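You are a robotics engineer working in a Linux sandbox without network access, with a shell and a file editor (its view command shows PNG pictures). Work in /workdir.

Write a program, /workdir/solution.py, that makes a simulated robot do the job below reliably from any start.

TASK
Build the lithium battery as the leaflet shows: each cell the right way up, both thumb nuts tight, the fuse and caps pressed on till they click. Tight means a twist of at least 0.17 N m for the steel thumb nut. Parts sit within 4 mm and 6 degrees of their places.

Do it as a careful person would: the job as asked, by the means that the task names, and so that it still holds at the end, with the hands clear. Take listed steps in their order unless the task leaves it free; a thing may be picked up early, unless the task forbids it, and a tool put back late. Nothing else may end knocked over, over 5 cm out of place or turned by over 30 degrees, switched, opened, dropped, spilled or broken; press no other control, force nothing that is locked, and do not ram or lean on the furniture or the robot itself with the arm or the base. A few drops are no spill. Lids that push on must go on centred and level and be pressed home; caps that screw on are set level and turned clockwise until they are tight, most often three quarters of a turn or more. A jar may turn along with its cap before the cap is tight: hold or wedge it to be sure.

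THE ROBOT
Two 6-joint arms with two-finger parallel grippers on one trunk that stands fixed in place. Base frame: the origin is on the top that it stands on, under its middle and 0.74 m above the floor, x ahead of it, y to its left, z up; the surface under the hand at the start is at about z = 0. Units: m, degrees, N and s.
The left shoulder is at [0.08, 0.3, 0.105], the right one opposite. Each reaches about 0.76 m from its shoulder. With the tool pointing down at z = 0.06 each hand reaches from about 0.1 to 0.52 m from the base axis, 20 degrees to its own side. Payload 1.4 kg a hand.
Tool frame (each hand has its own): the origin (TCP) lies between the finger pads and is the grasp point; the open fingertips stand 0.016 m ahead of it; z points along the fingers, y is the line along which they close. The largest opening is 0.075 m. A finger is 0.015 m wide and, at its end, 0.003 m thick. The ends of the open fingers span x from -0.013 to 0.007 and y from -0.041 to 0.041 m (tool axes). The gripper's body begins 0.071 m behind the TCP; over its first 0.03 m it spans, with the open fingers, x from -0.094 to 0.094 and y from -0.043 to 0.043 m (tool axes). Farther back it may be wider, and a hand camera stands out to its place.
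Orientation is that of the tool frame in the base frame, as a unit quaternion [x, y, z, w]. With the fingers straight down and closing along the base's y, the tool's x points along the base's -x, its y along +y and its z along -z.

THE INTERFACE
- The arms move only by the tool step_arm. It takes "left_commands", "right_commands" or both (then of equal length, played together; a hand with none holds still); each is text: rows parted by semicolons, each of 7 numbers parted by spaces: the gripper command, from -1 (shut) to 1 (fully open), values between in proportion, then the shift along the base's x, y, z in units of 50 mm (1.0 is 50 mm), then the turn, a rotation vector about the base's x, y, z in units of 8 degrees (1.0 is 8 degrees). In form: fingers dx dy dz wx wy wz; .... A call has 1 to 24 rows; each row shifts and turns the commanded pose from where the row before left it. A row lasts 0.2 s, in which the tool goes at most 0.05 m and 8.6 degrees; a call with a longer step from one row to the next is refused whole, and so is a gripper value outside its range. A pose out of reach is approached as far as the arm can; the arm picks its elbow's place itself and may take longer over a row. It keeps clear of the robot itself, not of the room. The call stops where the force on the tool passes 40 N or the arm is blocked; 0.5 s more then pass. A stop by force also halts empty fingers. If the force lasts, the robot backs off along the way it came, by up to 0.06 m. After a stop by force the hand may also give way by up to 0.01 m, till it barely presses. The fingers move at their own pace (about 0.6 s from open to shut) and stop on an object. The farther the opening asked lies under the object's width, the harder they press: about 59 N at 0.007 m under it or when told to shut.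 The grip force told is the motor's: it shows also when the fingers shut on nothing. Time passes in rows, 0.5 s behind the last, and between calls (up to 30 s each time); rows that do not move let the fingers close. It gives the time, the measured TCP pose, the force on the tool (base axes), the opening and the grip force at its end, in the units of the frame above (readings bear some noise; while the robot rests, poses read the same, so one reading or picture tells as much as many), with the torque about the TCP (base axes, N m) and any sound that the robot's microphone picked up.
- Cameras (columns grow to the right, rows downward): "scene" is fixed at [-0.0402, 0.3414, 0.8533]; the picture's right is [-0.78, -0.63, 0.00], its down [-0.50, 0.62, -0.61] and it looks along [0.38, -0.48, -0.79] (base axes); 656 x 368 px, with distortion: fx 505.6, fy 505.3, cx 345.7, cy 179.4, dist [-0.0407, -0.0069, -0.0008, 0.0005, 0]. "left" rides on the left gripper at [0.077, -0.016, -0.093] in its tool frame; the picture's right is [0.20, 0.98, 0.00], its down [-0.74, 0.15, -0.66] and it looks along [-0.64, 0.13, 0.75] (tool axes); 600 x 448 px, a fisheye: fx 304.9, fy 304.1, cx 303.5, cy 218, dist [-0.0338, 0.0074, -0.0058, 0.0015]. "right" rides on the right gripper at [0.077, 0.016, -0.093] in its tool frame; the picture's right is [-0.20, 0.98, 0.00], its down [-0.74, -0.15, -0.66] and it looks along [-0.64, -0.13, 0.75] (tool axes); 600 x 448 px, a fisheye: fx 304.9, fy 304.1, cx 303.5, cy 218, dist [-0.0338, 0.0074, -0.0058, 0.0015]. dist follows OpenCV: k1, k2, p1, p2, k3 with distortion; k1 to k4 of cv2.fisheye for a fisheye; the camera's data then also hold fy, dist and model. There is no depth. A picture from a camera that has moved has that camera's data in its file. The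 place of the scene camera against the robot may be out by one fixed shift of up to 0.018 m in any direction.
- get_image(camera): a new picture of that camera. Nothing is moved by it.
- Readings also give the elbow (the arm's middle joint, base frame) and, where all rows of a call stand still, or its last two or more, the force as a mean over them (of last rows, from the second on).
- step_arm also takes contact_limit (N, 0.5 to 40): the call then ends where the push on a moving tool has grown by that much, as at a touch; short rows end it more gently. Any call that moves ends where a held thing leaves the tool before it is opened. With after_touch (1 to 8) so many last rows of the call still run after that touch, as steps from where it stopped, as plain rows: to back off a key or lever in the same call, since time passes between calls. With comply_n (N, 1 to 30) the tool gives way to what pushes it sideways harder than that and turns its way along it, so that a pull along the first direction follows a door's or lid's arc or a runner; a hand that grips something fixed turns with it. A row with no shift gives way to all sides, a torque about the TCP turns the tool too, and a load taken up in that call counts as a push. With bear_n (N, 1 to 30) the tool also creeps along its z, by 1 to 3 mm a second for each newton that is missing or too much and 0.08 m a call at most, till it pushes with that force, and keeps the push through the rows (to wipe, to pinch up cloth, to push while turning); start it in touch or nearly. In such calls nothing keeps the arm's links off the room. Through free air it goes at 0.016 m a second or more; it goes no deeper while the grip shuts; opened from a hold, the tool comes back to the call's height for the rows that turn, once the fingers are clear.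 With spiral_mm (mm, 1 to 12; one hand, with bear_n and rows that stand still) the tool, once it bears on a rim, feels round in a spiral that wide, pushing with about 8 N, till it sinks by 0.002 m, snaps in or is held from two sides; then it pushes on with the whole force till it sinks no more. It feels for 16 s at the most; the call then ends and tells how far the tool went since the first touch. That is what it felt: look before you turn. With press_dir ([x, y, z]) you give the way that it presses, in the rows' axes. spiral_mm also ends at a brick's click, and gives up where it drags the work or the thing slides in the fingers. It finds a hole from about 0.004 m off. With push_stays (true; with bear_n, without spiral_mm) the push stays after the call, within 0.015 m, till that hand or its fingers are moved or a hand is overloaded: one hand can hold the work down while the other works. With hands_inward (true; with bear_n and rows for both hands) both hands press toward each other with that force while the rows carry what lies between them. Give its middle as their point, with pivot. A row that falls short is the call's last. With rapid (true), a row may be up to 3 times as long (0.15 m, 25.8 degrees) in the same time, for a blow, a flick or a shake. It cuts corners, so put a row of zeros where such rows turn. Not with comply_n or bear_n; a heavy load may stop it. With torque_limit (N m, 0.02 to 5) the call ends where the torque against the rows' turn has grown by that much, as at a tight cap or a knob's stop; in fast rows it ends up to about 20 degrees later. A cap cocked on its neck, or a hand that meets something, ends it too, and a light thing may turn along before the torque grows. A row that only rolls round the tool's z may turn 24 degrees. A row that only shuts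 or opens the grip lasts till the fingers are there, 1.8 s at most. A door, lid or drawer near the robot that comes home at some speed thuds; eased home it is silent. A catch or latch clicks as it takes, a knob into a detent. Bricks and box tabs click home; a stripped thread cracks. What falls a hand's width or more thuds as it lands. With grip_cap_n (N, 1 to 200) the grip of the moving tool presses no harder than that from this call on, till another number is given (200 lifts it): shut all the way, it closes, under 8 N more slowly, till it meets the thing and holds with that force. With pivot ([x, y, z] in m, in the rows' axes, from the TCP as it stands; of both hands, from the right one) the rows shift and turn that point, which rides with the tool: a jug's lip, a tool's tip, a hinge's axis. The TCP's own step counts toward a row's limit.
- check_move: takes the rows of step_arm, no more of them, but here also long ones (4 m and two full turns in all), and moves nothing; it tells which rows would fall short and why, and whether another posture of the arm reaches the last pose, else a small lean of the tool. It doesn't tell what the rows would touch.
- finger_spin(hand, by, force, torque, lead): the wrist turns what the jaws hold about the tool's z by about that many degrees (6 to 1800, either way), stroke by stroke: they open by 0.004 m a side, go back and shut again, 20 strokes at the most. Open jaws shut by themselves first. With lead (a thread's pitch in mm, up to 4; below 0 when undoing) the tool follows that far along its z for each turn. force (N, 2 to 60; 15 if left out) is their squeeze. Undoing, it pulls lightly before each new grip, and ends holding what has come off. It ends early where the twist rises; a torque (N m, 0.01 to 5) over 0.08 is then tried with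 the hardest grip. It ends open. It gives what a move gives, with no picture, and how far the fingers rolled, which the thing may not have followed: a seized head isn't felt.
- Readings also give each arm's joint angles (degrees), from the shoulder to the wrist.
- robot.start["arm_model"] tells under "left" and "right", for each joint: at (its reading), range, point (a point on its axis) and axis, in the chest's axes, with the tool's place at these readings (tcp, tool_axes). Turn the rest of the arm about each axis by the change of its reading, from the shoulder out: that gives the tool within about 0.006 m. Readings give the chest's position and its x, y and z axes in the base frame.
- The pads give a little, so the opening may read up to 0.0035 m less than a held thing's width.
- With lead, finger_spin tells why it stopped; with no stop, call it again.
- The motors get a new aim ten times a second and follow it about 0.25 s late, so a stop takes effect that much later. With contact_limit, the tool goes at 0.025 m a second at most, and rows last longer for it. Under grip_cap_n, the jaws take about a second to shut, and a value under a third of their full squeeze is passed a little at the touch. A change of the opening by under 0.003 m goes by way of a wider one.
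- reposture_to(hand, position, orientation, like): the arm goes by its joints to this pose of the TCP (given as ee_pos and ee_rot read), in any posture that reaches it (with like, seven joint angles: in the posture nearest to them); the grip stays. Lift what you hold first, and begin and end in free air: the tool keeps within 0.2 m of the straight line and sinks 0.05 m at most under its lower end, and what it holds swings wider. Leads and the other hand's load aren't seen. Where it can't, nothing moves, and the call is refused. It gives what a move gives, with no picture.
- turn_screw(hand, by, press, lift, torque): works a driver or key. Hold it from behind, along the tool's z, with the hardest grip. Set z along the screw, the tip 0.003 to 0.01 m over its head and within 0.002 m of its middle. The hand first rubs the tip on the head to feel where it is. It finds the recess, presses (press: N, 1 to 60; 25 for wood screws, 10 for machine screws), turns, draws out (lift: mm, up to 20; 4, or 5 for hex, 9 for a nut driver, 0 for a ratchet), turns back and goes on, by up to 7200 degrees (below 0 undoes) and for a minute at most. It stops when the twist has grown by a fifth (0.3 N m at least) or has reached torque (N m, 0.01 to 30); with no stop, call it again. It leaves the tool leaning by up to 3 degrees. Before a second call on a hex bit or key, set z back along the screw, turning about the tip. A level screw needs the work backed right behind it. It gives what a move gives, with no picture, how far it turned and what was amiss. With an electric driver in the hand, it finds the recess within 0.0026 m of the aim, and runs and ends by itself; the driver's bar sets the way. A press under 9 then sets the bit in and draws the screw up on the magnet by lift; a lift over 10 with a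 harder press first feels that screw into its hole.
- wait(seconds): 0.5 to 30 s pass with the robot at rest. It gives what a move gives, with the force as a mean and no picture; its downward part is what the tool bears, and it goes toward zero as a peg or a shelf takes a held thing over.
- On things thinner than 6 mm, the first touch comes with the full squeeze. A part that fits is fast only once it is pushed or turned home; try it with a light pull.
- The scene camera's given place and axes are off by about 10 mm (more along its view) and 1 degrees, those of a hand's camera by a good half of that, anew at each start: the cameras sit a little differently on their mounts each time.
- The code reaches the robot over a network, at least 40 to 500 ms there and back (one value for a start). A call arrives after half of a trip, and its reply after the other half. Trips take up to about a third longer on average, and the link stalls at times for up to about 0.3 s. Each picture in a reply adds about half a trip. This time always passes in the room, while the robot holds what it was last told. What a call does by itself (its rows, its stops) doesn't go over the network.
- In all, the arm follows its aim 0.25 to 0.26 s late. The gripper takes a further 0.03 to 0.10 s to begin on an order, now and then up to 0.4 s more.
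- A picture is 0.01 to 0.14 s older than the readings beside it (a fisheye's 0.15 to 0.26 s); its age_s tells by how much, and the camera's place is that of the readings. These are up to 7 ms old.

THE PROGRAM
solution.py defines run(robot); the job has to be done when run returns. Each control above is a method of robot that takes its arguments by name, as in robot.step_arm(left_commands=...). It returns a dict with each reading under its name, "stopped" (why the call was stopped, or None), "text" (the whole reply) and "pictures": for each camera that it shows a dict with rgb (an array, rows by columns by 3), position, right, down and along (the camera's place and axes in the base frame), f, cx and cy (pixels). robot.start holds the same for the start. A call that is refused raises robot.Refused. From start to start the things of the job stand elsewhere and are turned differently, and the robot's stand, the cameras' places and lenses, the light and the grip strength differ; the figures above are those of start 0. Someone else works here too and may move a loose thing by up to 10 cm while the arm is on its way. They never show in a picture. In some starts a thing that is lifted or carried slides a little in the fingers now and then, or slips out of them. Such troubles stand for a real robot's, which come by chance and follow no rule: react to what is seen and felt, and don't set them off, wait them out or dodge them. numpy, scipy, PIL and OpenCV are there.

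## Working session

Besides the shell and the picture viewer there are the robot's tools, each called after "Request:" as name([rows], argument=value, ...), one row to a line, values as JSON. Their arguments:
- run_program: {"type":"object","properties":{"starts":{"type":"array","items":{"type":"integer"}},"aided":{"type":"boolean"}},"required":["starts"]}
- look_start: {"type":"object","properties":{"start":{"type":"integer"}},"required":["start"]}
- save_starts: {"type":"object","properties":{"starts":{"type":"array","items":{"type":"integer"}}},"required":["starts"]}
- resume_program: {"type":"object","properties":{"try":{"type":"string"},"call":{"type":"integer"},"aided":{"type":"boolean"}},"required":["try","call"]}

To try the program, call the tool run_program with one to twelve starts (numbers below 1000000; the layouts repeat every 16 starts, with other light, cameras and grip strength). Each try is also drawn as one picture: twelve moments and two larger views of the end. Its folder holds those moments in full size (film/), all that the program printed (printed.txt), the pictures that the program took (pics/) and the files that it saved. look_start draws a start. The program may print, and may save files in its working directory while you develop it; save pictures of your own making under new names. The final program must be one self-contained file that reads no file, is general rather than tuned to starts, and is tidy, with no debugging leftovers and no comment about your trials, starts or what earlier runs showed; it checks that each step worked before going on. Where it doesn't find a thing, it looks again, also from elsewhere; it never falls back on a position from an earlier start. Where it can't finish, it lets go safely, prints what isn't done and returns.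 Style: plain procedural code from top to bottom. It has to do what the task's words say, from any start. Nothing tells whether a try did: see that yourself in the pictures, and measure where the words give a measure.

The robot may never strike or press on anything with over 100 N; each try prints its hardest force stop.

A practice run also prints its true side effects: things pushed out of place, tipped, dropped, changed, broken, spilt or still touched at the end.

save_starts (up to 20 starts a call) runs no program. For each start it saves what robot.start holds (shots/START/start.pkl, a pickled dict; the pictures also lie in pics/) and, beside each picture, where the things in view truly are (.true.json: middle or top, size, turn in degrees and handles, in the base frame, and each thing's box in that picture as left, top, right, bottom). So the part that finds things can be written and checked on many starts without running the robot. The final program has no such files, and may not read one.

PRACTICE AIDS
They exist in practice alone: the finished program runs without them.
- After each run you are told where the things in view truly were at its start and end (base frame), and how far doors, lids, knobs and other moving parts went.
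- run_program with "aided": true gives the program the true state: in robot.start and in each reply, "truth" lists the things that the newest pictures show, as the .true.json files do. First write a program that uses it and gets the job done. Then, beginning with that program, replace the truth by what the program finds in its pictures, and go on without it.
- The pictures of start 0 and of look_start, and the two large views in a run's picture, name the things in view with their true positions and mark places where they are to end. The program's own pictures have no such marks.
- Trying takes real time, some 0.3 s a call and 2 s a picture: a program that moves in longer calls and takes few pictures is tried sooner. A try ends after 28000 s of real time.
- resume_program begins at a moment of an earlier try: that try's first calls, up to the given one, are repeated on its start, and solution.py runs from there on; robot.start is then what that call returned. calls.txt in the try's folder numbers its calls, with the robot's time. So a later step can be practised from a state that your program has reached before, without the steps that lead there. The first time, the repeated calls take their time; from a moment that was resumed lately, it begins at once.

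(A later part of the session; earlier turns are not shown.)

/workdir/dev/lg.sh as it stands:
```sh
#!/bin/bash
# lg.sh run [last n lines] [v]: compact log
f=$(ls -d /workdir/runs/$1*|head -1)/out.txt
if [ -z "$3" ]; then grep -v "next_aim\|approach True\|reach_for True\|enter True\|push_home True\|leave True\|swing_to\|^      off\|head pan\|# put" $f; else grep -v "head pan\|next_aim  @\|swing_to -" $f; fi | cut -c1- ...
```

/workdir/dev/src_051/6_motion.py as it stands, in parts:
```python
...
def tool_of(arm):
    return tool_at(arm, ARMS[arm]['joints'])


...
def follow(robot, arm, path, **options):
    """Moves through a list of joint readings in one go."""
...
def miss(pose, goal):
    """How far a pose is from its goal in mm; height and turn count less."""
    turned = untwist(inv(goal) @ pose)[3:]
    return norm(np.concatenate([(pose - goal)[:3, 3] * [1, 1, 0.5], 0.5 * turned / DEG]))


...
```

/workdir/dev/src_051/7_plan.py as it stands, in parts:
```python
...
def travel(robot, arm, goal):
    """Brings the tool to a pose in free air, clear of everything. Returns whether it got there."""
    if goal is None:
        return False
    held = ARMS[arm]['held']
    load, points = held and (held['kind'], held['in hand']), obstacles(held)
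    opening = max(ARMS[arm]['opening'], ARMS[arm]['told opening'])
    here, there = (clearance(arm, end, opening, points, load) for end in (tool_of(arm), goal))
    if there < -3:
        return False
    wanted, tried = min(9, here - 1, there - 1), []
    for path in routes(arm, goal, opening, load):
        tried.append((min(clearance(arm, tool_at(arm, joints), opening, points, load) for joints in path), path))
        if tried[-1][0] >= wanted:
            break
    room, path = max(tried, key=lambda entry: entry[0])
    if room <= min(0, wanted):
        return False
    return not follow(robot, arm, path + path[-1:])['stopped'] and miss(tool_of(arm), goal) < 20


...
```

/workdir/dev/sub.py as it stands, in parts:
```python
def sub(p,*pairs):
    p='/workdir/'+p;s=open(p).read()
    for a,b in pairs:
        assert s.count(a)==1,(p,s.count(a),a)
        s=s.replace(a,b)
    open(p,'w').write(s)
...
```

View /workdir/v/a.png

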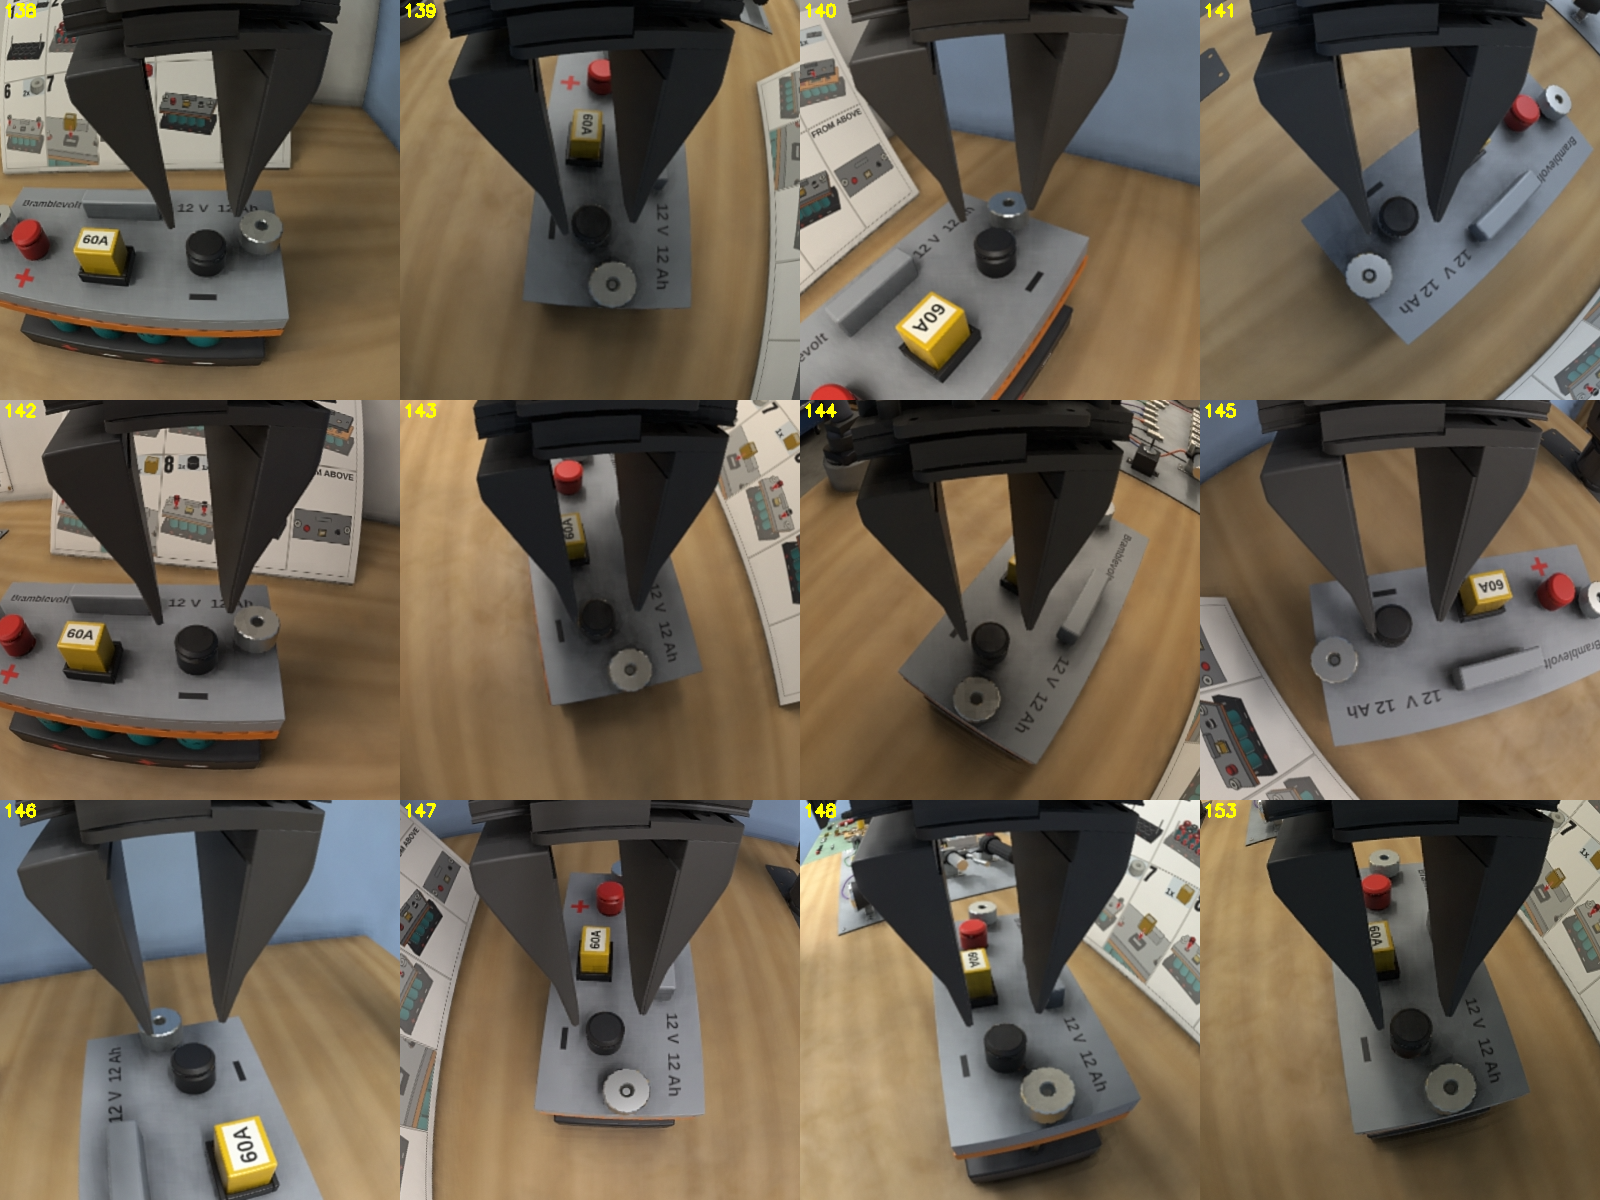

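```bash
cd /workdir; for s in 138 139 140 141 142 143 144 145 146 147 148 153; do f=runs/051_start$s/out.txt; echo "$s snaps $(grep -c 'heard: snap' $f) thuds $(grep -c 'heard: thud' $f) other: $(grep TEXT $f | grep -v -E 'snap|thud' | cut -c1-80 | tr '\n' ';') tight: $(grep -B2 'tighten True' $f | grep -o 'T[0-9.]*[0-9]' | tr '\n' ' ')"; done; echo; W=150 dev/lg.sh 051_start148 400 v | grep -A16 "begin fuse"; echo; W=170 dev/lg.sh 051_start145 1000 v | grep -B8 -A14 "STOP@144"; echo; W=150 dev/lg.sh 051_start144 1000 v | grep -B8 -A32 "SLID \[ 34"
```

```text
138 snaps 3 thuds 1 other:  tight: T0.36 T0.43 T0.38 T0.38 
139 snaps 3 thuds 0 other:  tight: T0.36 T0.54 T0.42 T0.39 
140 snaps 3 thuds 1 other:  tight: T0.36 T0.43 T0.45 T0.52 
141 snaps 3 thuds 0 other:  tight: T0.36 T0.47 T0.46 T0.59 
142 snaps 3 thuds 0 other:  tight: T0.42 T0.43 T0.37 T0.58 
143 snaps 3 thuds 0 other:  tight: T0.37 T0.36 T0.49 T0.53 
144 snaps 3 thuds 0 other:  tight: T0.43 T0.48 T0.63 T0.57 
145 snaps 3 thuds 1 other:  tight: T0.46 T0.46 T0.46 T0.64 
146 snaps 3 thuds 0 other:  tight: T0.38 T0.38 T0.41 T0.50 
147 snaps 3 thuds 1 other:  tight: T0.39 T0.36 T0.38 T0.40 
148 snaps 3 thuds 1 other:  tight: T0.48 T0.46 T0.37 T0.45 
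153 snaps 3 thuds 0 other:  tight: T0.37 T0.38 T0.56 T0.53 

# begin fuse call 733 pic 219 t 2599 cpu 181
  reach_for True @742
  pick True fuse right c1.15 tilt10 w21.2 [-0.6  0.1 -1.8 -0.   0.2 -0. ] @745
# put fuse call 745 pic 223 t 2653 cpu 182
      off [-0.5  2.5 45.8  0.4  0.1 -0.3] F [-1.7 -1.3 -0.6] @747
  gauge True [-3.3  0.3 27.4] @751
      off [-0.4  0.3 14.7 -0.1  0.3 -0.4] F [1.4 1.  1. ] @753
  approach True @753
      off [ 1.2  0.9 12.9 -0.  -0.4  0.1] F [0.7 0.3 0.4] @756
      off [-0.7  1.6 10.6  0.1 -0.   0.2] F [-0.3  0.3  0.9] @758
      off [-0.8  0.1 10.7 -0.1 -0.1 -0.1] F [-0.6 -0.4 -1. ] @760
      off [-1.5 -0.3 10.4 -0.1  0.1 -0.1] F [ 0.2 -0.1  0.2] @762
      off [-0.3 -0.2  2.2  0.9  0.4 -0.5] F [ 0.1 -0.4  9. ] @764
    height_over 2.4 [-0.3 -0.2  2.2  0.9  0.4 -0.5] @764
  enter True @764
  TEXT@765 heard: snap
      off [-0.3 -0.2 -0.2 -0.1  0.1 -0.4] F [ 1.6 -0.8  9.5] @766

  push_home True @125
  leave True @129
# begin plus cell call 129 pic 49 t 425 cpu 57
  reach_for True @136
  pick True plus cell right c1.25 tilt-0 w31.2 [-0.1 -0.  -0.2 -0.   0.   0. ] @139
# put plus cell call 139 pic 53 t 452 cpu 63
      off [ 14.8   3.3 141.3   5.7 -12.9   0.1] F [-1.8  0.5 -2.7] @141
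      off [ 5.8  1.4 68.2  2.6 -3.4 -0.6] F [-0.2 -0.2 16.1] @143
  STOP@144 stopped in row 4 (right hand): the force on the tool passed its limit at 40 N (the readings are from after the stop); the commanded pose is now the measured on
  approach False @144
      off [ 15.7   7.2 137.9   7.3 -13.2   0.4] F [ 1.3 -0.4  0.9] @149
      off [ 3.6  2.  31.3  0.9 -0.9 -0.7] F [ 1.3  1.  -0.9] @151
  approach True @151
      off [-0.2 -1.2 23.2 -0.2 -0.1  0.2] F [ 0.4 -0.8 -1.4] @154
      off [-0.6 -1.  22.  -0.3  0.1  0.2] F [-0.5 -1.2 -1. ] @156
      off [ 3.1  1.3 19.4  0.3 -0.5  0. ] F [-0.9  0.9  3.6] @158
    height_over 19.5 [ 3.1  1.3 19.4  0.3 -0.5  0. ] @158
    next_aim [-1.  0.] @158
      off [-0.8 -0.6 20.2 -0.1  0.2 -0.1] F [-0.5  0.8 -1.3] @160
      off [-1.7 -0.3 20.4 -0.1  0.3 -0. ] F [-0.1 -0.5 -2.3] @162
      off [-1.6 -0.9 22.4 -0.1 -0.1  0.3] F [ 0.6 -0.1 -1.6] @164
      off [ 0.2 -0.8 14.8 -0.3 -0.3  0.1] F [ 1.1 -1.3 -0.6] @166
    height_over 14.9 [ 0.2 -0.8 14.8 -0.3 -0.3  0.1] @166

  leave True @206
# begin plus cell call 206 pic 76 t 636 cpu 85
  reach_for True @213
  pick True plus cell right c1.11 tilt-0 w31.2 [-1.5  0.1  0.1  0.  -1.   0. ] @216
# put plus cell call 216 pic 80 t 663 cpu 88
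      off [ 12.3 -10.9 139.  -12.9  -7.8   0. ] F [ 0.5  0.9 -1.1] @218
      off [-1.9 -1.5 34.8 -0.8 -0.6  0.3] F [-0.1  0.7 -1.9] @220
  approach True @220
    SLID [ 34.3   0.5  12.8   0.1 -33.4   0.3] z42 @223
      off [ 32.9  -1.1  34.9  -0.  -33.2   0. ] F [-0.7  0.  -1.6] @223
      off [ 15.3  -0.5  26.3  -0.6 -15.7   0.5] F [-1.6 -1.9 -0.8] @225
      off [ 14.6  -1.   26.5  -1.2 -15.3   0.4] F [-0.3 -1.5 -0.6] @227
      off [ 14.2  -1.3  26.3  -1.4 -15.1   0.5] F [ 1.   0.2 -1.1] @229
  enter False @229
      off [ 17.3 -25.8 145.8 -31.3 -19.2  -0.4] F [ 0.3  0.  -1.9] @234
      off [  5.9 -14.5  36.2 -14.2  -8.    0.6] F [-1.4 -0.6 -0.9] @236
  approach False @236
      off [ 16.7 -28.  147.7 -31.9 -19.1   0.4] F [-0.8 -0.8 -2.1] @241
  glance True @245
      off [  7.9  28.   38.6 -17.7 -10.6  -0. ] F [ 0.5  0.9 -0.7] @245
  approach False @245
      off [ 20.1 -27.2 149.4 -31.7 -19.7   0.4] F [-1.1 -1.  -2.5] @250
      off [  6.8 -15.4  36.7 -14.5  -7.6   0.2] F [-2.4 -0.9 -1. ] @252
  approach False @252
  forget plus cell(320,-260 lean0) set_down @266
  set_down True @266
  free_hand None @267
  adopt plus cell(328,-285 lean91) @270
  adopt plus cell(327,-283 lean91) @272
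  search True @272
  plan_rescue plus cell(327,-283 lean91) right c1.52 lean0 @272
  reach_for True @280
  pick True plus cell right c1.52 tilt55 w30.4 [-0.6  0.3 -0.2 -0.   0.1 -0.3] @283
  forget plus cell(220,180 lean0) set_down @293
  set_down True @293
  free_hand None @294
  adopt plus cell(221,181 lean0) @296
  adopt plus cell(219,179 lean1) @299
  search True @299
  reach_for True @310
  pick True plus cell left c1.56 tilt-24 w30.7 [-0.6 -0.1  0.6  0.   0.  -0.4] @313
```

```bash
cd /workdir; W=150 dev/lg.sh 051_start153 1000 v | grep -A48 "begin frame"; echo; W=150 dev/lg.sh 051_start141 1000 | grep -B3 -A8 "set_down False @452"; W=150 dev/lg.sh 051_start145 1000 | grep -B6 -A6 "set_down False @457"
```

```text
# begin frame call 310 pic 120 t 1025 cpu 129
  reach_for True @318
  pick True frame right c1.57 tilt-16 w11.5 [ 0.2 -0.  -0.5 -0.1  0.3 -0.1] @321
# put frame call 321 pic 124 t 1053 cpu 132
      off [ 1.1 -3.8 79.8 -0.6 -0.8  0.1] F [-2.6 -0.7 -2.8] @323
      off [ 0.8  0.4 45.4 -0.7 -0.5 -0. ] F [ 1.4  0.7 -0.8] @325
  approach True @325
      off [ 0.1  0.5 40.9  0.4  0.  -0.2] F [-0.3  0.2 -0.8] @328
      off [-1.4 -1.4 30.5 -0.9  0.2  0.1] F [-0.9 -1.1 -1.5] @330
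    height_over 31.5 [-1.4 -1.4 30.5 -0.9  0.2  0.1] @330
  enter True @330
      off [-0.3  0.5  0.2  0.  -0.1 -0.2] F [0.1 0.4 2.8] @332
    height_over 0.4 [-0.3  0.5  0.2  0.  -0.1 -0.2] @332
  push_home True @332
  leave True @336
# begin wide link call 336 pic 130 t 1091 cpu 133
  reach_for True @346
  pick True wide link right c1.00 tilt-0 w27.3 [-0.5  0.2 -1.2 -0.  -0.2 -0.4] @349
# put wide link call 349 pic 134 t 1110 cpu 135
    SLID [ 0.2 -0.  -2.6  1.5 -0.1 -0.3] z155 @352
      off [-1.8  4.3 79.1  5.3 -1.2  0.3] F [ 1.8 -0.2 -0.4] @352
  gauge True [-0.5  0.  23.8] @356
      off [-0.1  1.  21.7  0.5 -0.1 -0.2] F [ 1.  -0.2 -0.3] @358
  approach True @358
      off [-0.1 -0.4 11.3 -0.  -0.1 -0.1] F [ 1.2  0.5 -1.2] @361
      off [-0.6  1.2  2.3 -0.1 -0.   0.2] F [-1.   0.4 -0.9] @363
    height_over 2.4 [-0.6  1.2  2.3 -0.1 -0.   0.2] @363
  enter True @363
      off [-0.1  1.1 -0.1  0.2 -0.2 -0. ] F [-0.4  0.6  3.2] @365
    height_over 0.1 [-0.1  1.1 -0.1  0.2 -0.2 -0. ] @365
  push_home True @365
  leave True @369
# begin red link call 369 pic 141 t 1171 cpu 137
  reach_for True @376
  pick True red link right c0.85 tilt-0 w12.3 [-0.5  0.3 -1.3 -0.  -0.3 -0. ] @379
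# put red link call 379 pic 145 t 1192 cpu 138
      off [ 0.3 -0.2 74.7  4.6  1.   0.4] F [ 0.2  0.1 -2.9] @382
  gauge True [-0.4 12.3 28.3] @386
      off [ 1.1  0.9 19.5  0.2 -0.1 -0.1] F [0.4 0.  0.2] @388
  approach True @388
      off [-0.1  0.6 11.8  0.2  0.  -0.1] F [ 0.3 -0.7 -1.1] @391
      off [ 1.3 -0.6  4.8 -0.7 -1.1 -0.4] F [-0.2  0.6 -1. ] @393
    height_over 5.3 [ 1.3 -0.6  4.8 -0.7 -1.1 -0.4] @393
  enter True @393
    SLID [-2.2  0.8 10.5  0.3 -4.1  0.2] z86 @395
      off [-2.6  0.5 10.8  0.3 -4.3  0.1] F [1.3 0.9 2.1] @395
    height_over 11.6 [-2.6  0.5 10.8  0.3 -4.3  0.1] @395
    SLID [-1.3 -0.4  0.1 -0.5 -5.   0.5] z86 @397
      off [-2.4  0.5 11.4  0.7 -4.9  0.2] F [-0.1 -0.1 10.3] @397

    height_over -0.1 [-1.  -0.2 -0.2  0.2  0.   0.2] @433
# begin cover call 437 pic 165 t 1381 cpu 200
  pick True cover right c1.03 tilt-16 w12.1 [-0.7  0.5 -0.8 -0.  -0.  -0.2] @452
  set_down False @452
  set_down False @453
  set_down True @462
  free_hand None @463
  search True @465
  pick True cover right c1.03 tilt-8 w22.0 [-0.6  0.  -0.6 -0.1 -0.1 -0.1] @475
  set_down True @485
  pick True cover right c1.04 tilt10 w12.5 [-1.5  0.5 -2.4  0.  -0.3 -0.4] @499
  glance True @505
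  forget black link(488,7 lean13) free_hand @434
  free_hand None @435
  adopt black link(531,-47 lean0) @438
  adopt black link(532,-43 lean0) @441
  search True @441
  pick True black link right c0.99 tilt-32 w12.3 [0.8 0.1 0.5 0.  0.3 0.1] @454
  set_down False @457
  set_down True @469
  free_hand None @470
  search True @472
  pick True black link right c0.97 tilt-8 w12.5 [-0.   0.2 -1.9 -0.   0.2  0.1] @484
  gauge True [ 6.2 11.9 28. ] @491
    height_over 4.7 [ 0.5 -1.   4.6 -0.3  0.1  0.1] @504
```

```bash
cd /workdir; python3 - <<'E'
exec(open('/workdir/dev/sub.py').read())
sub('src/7_plan.py',
('''    return not follow(robot, arm, path + path[-1:])['stopped'] and miss(tool_of(arm), goal) < 20
''','''    stopped = follow(robot, arm, path + path[-1:])['stopped']
    held_up = (tool_of(arm) - goal)[2, 3] > 15
    return not stopped and not held_up and miss(tool_of(arm), goal) < 20
'''))
E
cat src/1_geometry.py; sed -n 130,240p src/2_shapes.py; cat src/4_calib.py
```

```text
"""Builds the lithium battery of the leaflet.

Every part is found by fitting its shape to the edges in a hand camera's picture. The same fit
tells how a part sits in the fingers and where its seat is, so that each part is steered in by
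sight and then checked. Lengths are in mm and angles in radians; a pose is a 4 x 4 matrix.
"""
import functools
import itertools

import cv2
import numpy as np
from numpy.linalg import inv, norm
from scipy.optimize import least_squares
from scipy.spatial import ConvexHull
from scipy.spatial.transform import Rotation

DEG = np.pi / 180


# ---------------------------------------------------------------- poses

def twist(values):
    """The pose with the shift values[:3] and the rotation vector values[3:]."""
    pose = np.eye(4)
    pose[:3, :3] = cv2.Rodrigues(np.array(values[3:], float))[0]
    pose[:3, 3] = values[:3]
    return pose


def untwist(pose):
    axis = (pose - pose.T)[[2, 0, 1], [1, 2, 0]]
    return np.concatenate([pose[:3, 3], axis * np.arctan2(norm(axis), pose.trace() - 2) / (norm(axis) + 1e-15)])


def at(x=0.0, y=0.0, z=0.0, yaw=0.0):
    return twist([x, y, z, 0, 0, yaw])


def turn(x=0.0, y=0.0, z=0.0):
    return twist([0, 0, 0, x, y, z])


def carry(pose, points):
    return np.asarray(points, float) @ pose[:3, :3].T + pose[:3, 3]


def yaw_of(pose):
    return np.arctan2(pose[1, 0], pose[0, 0])


def upright(pose):
    return pose[2, 2] > 0.85


def level(pose):
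    return at(*pose[:3, 3], yaw_of(pose))


def apart(first, second):
    """The level distance between two poses."""
    return norm(first[:2, 3] - second[:2, 3])


# ---------------------------------------------------------------- arms

SIDE = {'left': 1, 'right': -1}
UPPER_ARM, FOREARM, WRIST, HAND, CRANK, FOREARM_BEND = 264.0, 252.2, 74.0, 166.3, 44.0, 13.76 * DEG
LOWEST = np.array([-148, -88, 20, -88, -88, -118]) * DEG
HIGHEST = np.array([148, 118, 175, 88, 88, 118]) * DEG
DOWN = turn(y=np.pi)
OPEN = 75.0
GIVEN_MOUNT = {'right': twist([77.5, 16.1, -93.5, -29.51 * DEG, -36.21 * DEG, 96.79 * DEG])}
GIVEN_MOUNT['left'] = np.diag([1, -1, 1, 1]) @ GIVEN_MOUNT['right'] @ np.diag([-1, 1, 1, 1])

# For each arm: its calibration, its last command and reading, and what it holds.
ARMS = {}


def foot(arm):
    return np.array([60.0, 300.0 * SIDE[arm], 105.0])


def remoteness(pose):
    """How far a pose is from the nearer arm."""
    return min(norm(pose[:2, 3] - foot(arm)[:2]) for arm in SIDE)


def forward(arm, joints):
    """The tool's pose at six joint angles."""
    pose = at(*foot(arm), joints[0]) @ twist([20, 0, 0, 0, joints[1], 0])
    pose = pose @ twist([0, 0, UPPER_ARM, 0, joints[2] - FOREARM_BEND, 0])
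    pose = pose @ twist([0, 0, FOREARM, 0, joints[3] + FOREARM_BEND, 0])
    return pose @ twist([0, 0, WRIST, joints[4], 0, 0]) @ turn(z=joints[5]) @ at(CRANK, 0, HAND)


def inverse(arm, pose):
    """The joint angles for a tool pose; out of reach, those of the stretched arm."""
    wrist = carry(pose, [-CRANK, 0, -HAND]) - foot(arm)
    swing = np.arctan2(wrist[1], wrist[0])
    axes = turn(z=-swing)[:3, :3] @ pose[:3, :3]
    pitch = np.arctan2(axes[0, 2], axes[2, 2]) % (2 * np.pi)
    out = np.hypot(wrist[0], wrist[1]) - 20 - WRIST * np.sin(pitch)
    up = wrist[2] - WRIST * np.cos(pitch)
    elbow = np.arccos(np.clip((out ** 2 + up ** 2 - UPPER_ARM ** 2 - FOREARM ** 2) / (2 * UPPER_ARM * FOREARM), -1, 1))
    shoulder = np.arctan2(out, up) - np.arctan2(FOREARM * np.sin(elbow), UPPER_ARM + FOREARM * np.cos(elbow))
    elbow += FOREARM_BEND
    return np.array([swing, shoulder, elbow, pitch - shoulder - elbow,
                     -np.arcsin(np.clip(axes[1, 2], -1, 1)), np.arctan2(axes[1, 0], axes[1, 1])])


def joint_errors(errors, joints):
    """True minus read joint angles: a fixed offset each, and the sag under the arm's weight."""
    wrist = 0.14 * np.sin(joints[1:4].sum())
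    elbow = wrist + 0.48 * np.sin(joints[1] + joints[2] - FOREARM_BEND)
    shoulder = elbow + 0.79 * np.sin(joints[1])
    return errors[:6] + [0, errors[6] * shoulder, errors[7] * elbow, 0, 0, 0]


def tool_at(arm, joints):
    """Where the tool truly is when the joints read so."""
    return forward(arm, joints + joint_errors(ARMS[arm]['errors'], joints))


def joints_for(arm, pose):
    """What the joints read when the tool truly has this pose."""
    joints = inverse(arm, pose)
    return joints - joint_errors(ARMS[arm]['errors'], joints)


def leeway(joints):
    """How far the joints are from their limits; a nearly stretched elbow has little reach left and counts less."""
    bend = joints[2] - LOWEST[2]
    return min((joints - LOWEST).min(), (HIGHEST - joints).min(), bend * abs(bend) / (70 * DEG))


def level_grid(xs, ys, z):
    return np.stack(np.broadcast_arrays(xs[:, None], ys[None, :], z), axis=-1)


def gap(prism, points):
    """How far the points lie outside the prism's outline, seen from above."""
    offsets = np.abs(points[..., :2] - prism[1:3])
    if prism[0]:
        return norm(offsets, axis=-1) - prism[3] / 2
    return (offsets - np.divide(prism[3:5], 2)).max(axis=-1)


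def on_top(shape, prism, points):
    """Which points lie on the bare top of one of a shape's prisms."""
    covers = [other for other in shape if other is not prism and other[5] <= prism[6] <= other[6]
              and (not other[7] or other[6] > prism[6])]
    return np.all([gap(prism, points) < -0.5] + [gap(other, points) > 0.5 for other in covers], axis=0)


def skin(shape):
    """Points on a shape's faces, the same drawn in a little from the contours, and their colours."""
    points, inner, colours = [], [], []
    for prism in (prism for prism in shape if prism[7]):
        _, x, y, width, depth, bottom, top, colour = prism
        step = 2 + width / 100
        grid = level_grid(x + np.arange(1 - width / 2, width / 2, step),
                          y + np.arange(1 - depth / 2, depth / 2, step), top)
        under = grid[gap(prism, grid) < -0.5] - [0, 0, top - bottom]
        sides = [outline(prism, z)[:, :3] for z in np.linspace(bottom + 1, top - 1, int((top - bottom) / 3.5) + 1)]
        points.append(np.vstack([grid[on_top(shape, prism, grid)]] + sides * (top - bottom > 3)
                                + [under] * (bottom < 6 and shape[0][3] < 40)))
        inner.append(points[-1] - (points[-1] - [x, y, 0]) * [3 / width, 3 / depth, 0])
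        colours += [COLOURS.index(colour)] * len(points[-1])
    return np.vstack(points), np.vstack(inner), np.array(colours)


def core(kind):
    """The bulkiest of a part's prisms."""
    return max((prism for prism in SHAPES[kind] if prism[7]),
               key=lambda prism: prism[3] * prism[4] * (prism[6] - prism[5]))


def middle_of(kind, pose):
    _, x, y, _, _, bottom, top, _ = core(kind)
    return carry(pose, [x, y, (bottom + top) / 2])


def lying(kind, lean, side):
    """The pose of a part on the bench, with its middle over the origin, that leans along x with this side down."""
    pose = turn(y=lean) @ at(yaw=-side)
    return at(*-middle_of(kind, pose)[:2], -carry(pose, HULLS[kind])[:, 2].min()) @ pose


def faces(points):
    """The planes (normal, offset) that bound the points' convex hull."""
    return np.unique(ConvexHull(points).equations.round(5), axis=0)


def prism_faces(prism):
    return faces(np.vstack([corners(prism, prism[5]), corners(prism, prism[6])]))


def finger_faces(side, near, far):
    return faces([(x, side * y, z) for z, low, high, thick in (near, far) for x in (low, high) for y in (0, thick)])


EDGES = {kind: level_edges(shape) for kind, shape in SHAPES.items()}
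EDGES['plus cell'] = EDGES['minus cell'] = np.vstack([outline(disc(0, 0, radius, z, z), z) for radius, z in (
    (15.8, 0.8), (16, 8.6), (16, 61.7), (15.5, 69.8), (6.85, 70))])
HULLS = {kind: np.vstack([corners(prism, z) for prism in shape for z in prism[5:7]]) for kind, shape in SHAPES.items()}
SKINS = {kind: skin(shape) for kind, shape in SHAPES.items()}
SOLIDS = {kind: [prism_faces(prism) for prism in shape if prism[7]] for kind, shape in SHAPES.items()}
SOLIDS['plus cell'] = SOLIDS['minus cell'] = [prism_faces(disc(0, 0, 16, 0.5, 69.8))]
SOLIDS['frame'] = ([prism_faces(block(0, y, 195.3, 15.8, 0, 9)) for y in (-39.9, 39.9)]
                   + [prism_faces(block(side * x, 0, width, 70, 0, 9))
                      for side in (-1, 1) for x, width in ((36, 12), (81.8, 31.6))])
FINGER_SOLIDS = [(side, finger_faces(side, near, far)) for side in (-1, 1) for near, far in zip(FINGER, FINGER[1:])]
BODY_SOLIDS = [prism_faces(prism) for prism in (PALM, WRIST_BODY, CAMERA)]
FINGER_EDGES = finger_edges()


def solids_of(kind, pose):
    back = inv(pose)
    return [planes @ back for planes in SOLIDS[kind]]


def hand_solids(tool, opening):
    """The fingers, the palm, the wrist and, last, the camera."""
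    back = inv(tool)
    fingers = [planes @ at(y=-side * opening / 2) for side, planes in FINGER_SOLIDS]
    return [planes @ back for planes in fingers + BODY_SOLIDS]


def meeting(planes, eye, points, grown=0.0):
    """The share of the way from the eye to each point at which a solid is met; inf for a miss."""
    height = planes[:, :3] @ eye + planes[:, 3] - grown
    slope = (points - eye) @ planes[:, :3].T
    share = -height / np.where(np.abs(slope) < 1e-9, 1e-9, slope)
    enters = np.where(slope < -1e-9, share, 0).max(axis=1)
    leaves = np.where(slope < -1e-9, np.inf, share).min(axis=1)
    return np.where(enters < leaves, enters, np.inf)


def hidden(solids, eye, points, grown):
    return np.any([meeting(planes, eye, points, grown) < 1 for planes in solids] + [np.zeros(len(points))], axis=0)


# ---------------------------------------------------------------- calibration

LANDMARKS = ('holder', 'frame', 'cover')
ERROR_SPREAD = np.array([1.5, 1.5, 2, 2.5, 2.5, 2.5, 0.7, 0.7]) * DEG
MOUNT_SPREAD = np.array([5, 5, 5, 0.4 * DEG, 0.4 * DEG, 0.4 * DEG])
LOOSE = np.array([20, 20, 20, 4 * DEG, 4 * DEG, 10 * DEG])


def fit_mount(view):
    """Where the camera sits on the hand, from the open fingers' outline; None if that isn't seen."""
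    camera, given = view['tool'] @ view['mount'], GIVEN_MOUNT[view['arm']]
    starts = [camera @ inv(given) @ at(*shift) for shift in itertools.product((-9, -3, 3, 9), repeat=3)]
    tool, support, _ = max((fit(view, 'fingers', start, MOUNT_SPREAD) for start in starts), key=lambda found: found[1])
    tool, support, _ = fit(view, 'fingers', camera @ inv(given) @ at(*(given @ inv(camera) @ tool)[:3, 3]),
                           MOUNT_SPREAD, (), (4, 2, 1.5))
    return inv(tool) @ camera if support > 0.58 else None


def sight_landmarks(view, earlier):
    """The poses of the big parts as the camera sees them, whatever the errors of the arm."""
    sightings = {}
    for kind in LANDMARKS:
        known = [other['tool'] @ other['mount'] @ other['sightings'][kind]
                 for other in earlier if kind in other['sightings']]
        area = around(known[-1], 60) if known else BENCH
        starts = [pose @ at(yaw=yaw) for pose in guesses([view], kind, area, 3)
                  for yaw in (0, np.pi)[:1 + (kind == 'cover')]]
        fits = [fit(view, kind, start, LOOSE, (), (14, 10, 7, 4, 2.5, 1.5)) for start in starts]
        pose, support, count = max(fits, key=lambda found: found[1], default=(None, 0, 0))
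        if support > 0.55 and count > 0.4 * len(EDGES[kind]) and colour_match(view, kind, pose)[0] > 0.6:
            sightings[kind] = inv(view['tool'] @ view['mount']) @ pose
    return sightings


def like(pose, model, period):
    """Of the poses in which a part looks the same, the one that is turned most like the model."""
    off = yaw_of(inv(pose) @ model)
    return pose @ at(yaw=period * round(off / period) if period else off)


def calibrate(views):
    """Fits the joints' errors and the cameras' mounts so that all views agree on the big parts."""
    marks = {}
    for view in views:
        for kind, seen in view['sightings'].items():
            pose = view['tool'] @ view['mount'] @ seen
            marks.setdefault(kind, [pose[0, 3], pose[1, 3], yaw_of(pose)])

    def misfits(values):
        for arm, own in zip(SIDE, values[:28].reshape(2, 14)):
            ARMS[arm].update(errors=own[:8] * ERROR_SPREAD, mount=GIVEN_MOUNT[arm] @ twist(own[8:] * MOUNT_SPREAD))
        places = dict(zip(marks, np.reshape(list(marks.values()), (-1, 3)) + values[28:].reshape(-1, 3) * [1, 1, DEG]))
        rows = []
        for view in views:
            view.update(tool=tool_at(view['arm'], view['joints']), mount=ARMS[view['arm']]['mount'])
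            if view['fitted mount'] is not None:
                rows.append(untwist(view['mount'] @ inv(view['fitted mount'])) / [0.5, 0.5, 0.5, 0.01, 0.01, 0.01])
            for kind, seen in view['sightings'].items():
                x, y, yaw = places[kind]
                pose = like(view['tool'] @ view['mount'] @ seen, at(x, y, 0, yaw), PERIOD[kind])
                rows.append(untwist(at(yaw=-yaw) @ at(-x, -y) @ pose) / [1, 1, 1, 0.006, 0.006, 0.005])
        rows = np.ravel(rows)
        return np.concatenate([values[:28], rows / (1 + (rows / 3) ** 2) ** 0.25])

    return misfits(least_squares(misfits, np.zeros(28 + 3 * len(marks)), max_nfev=8).x)
```

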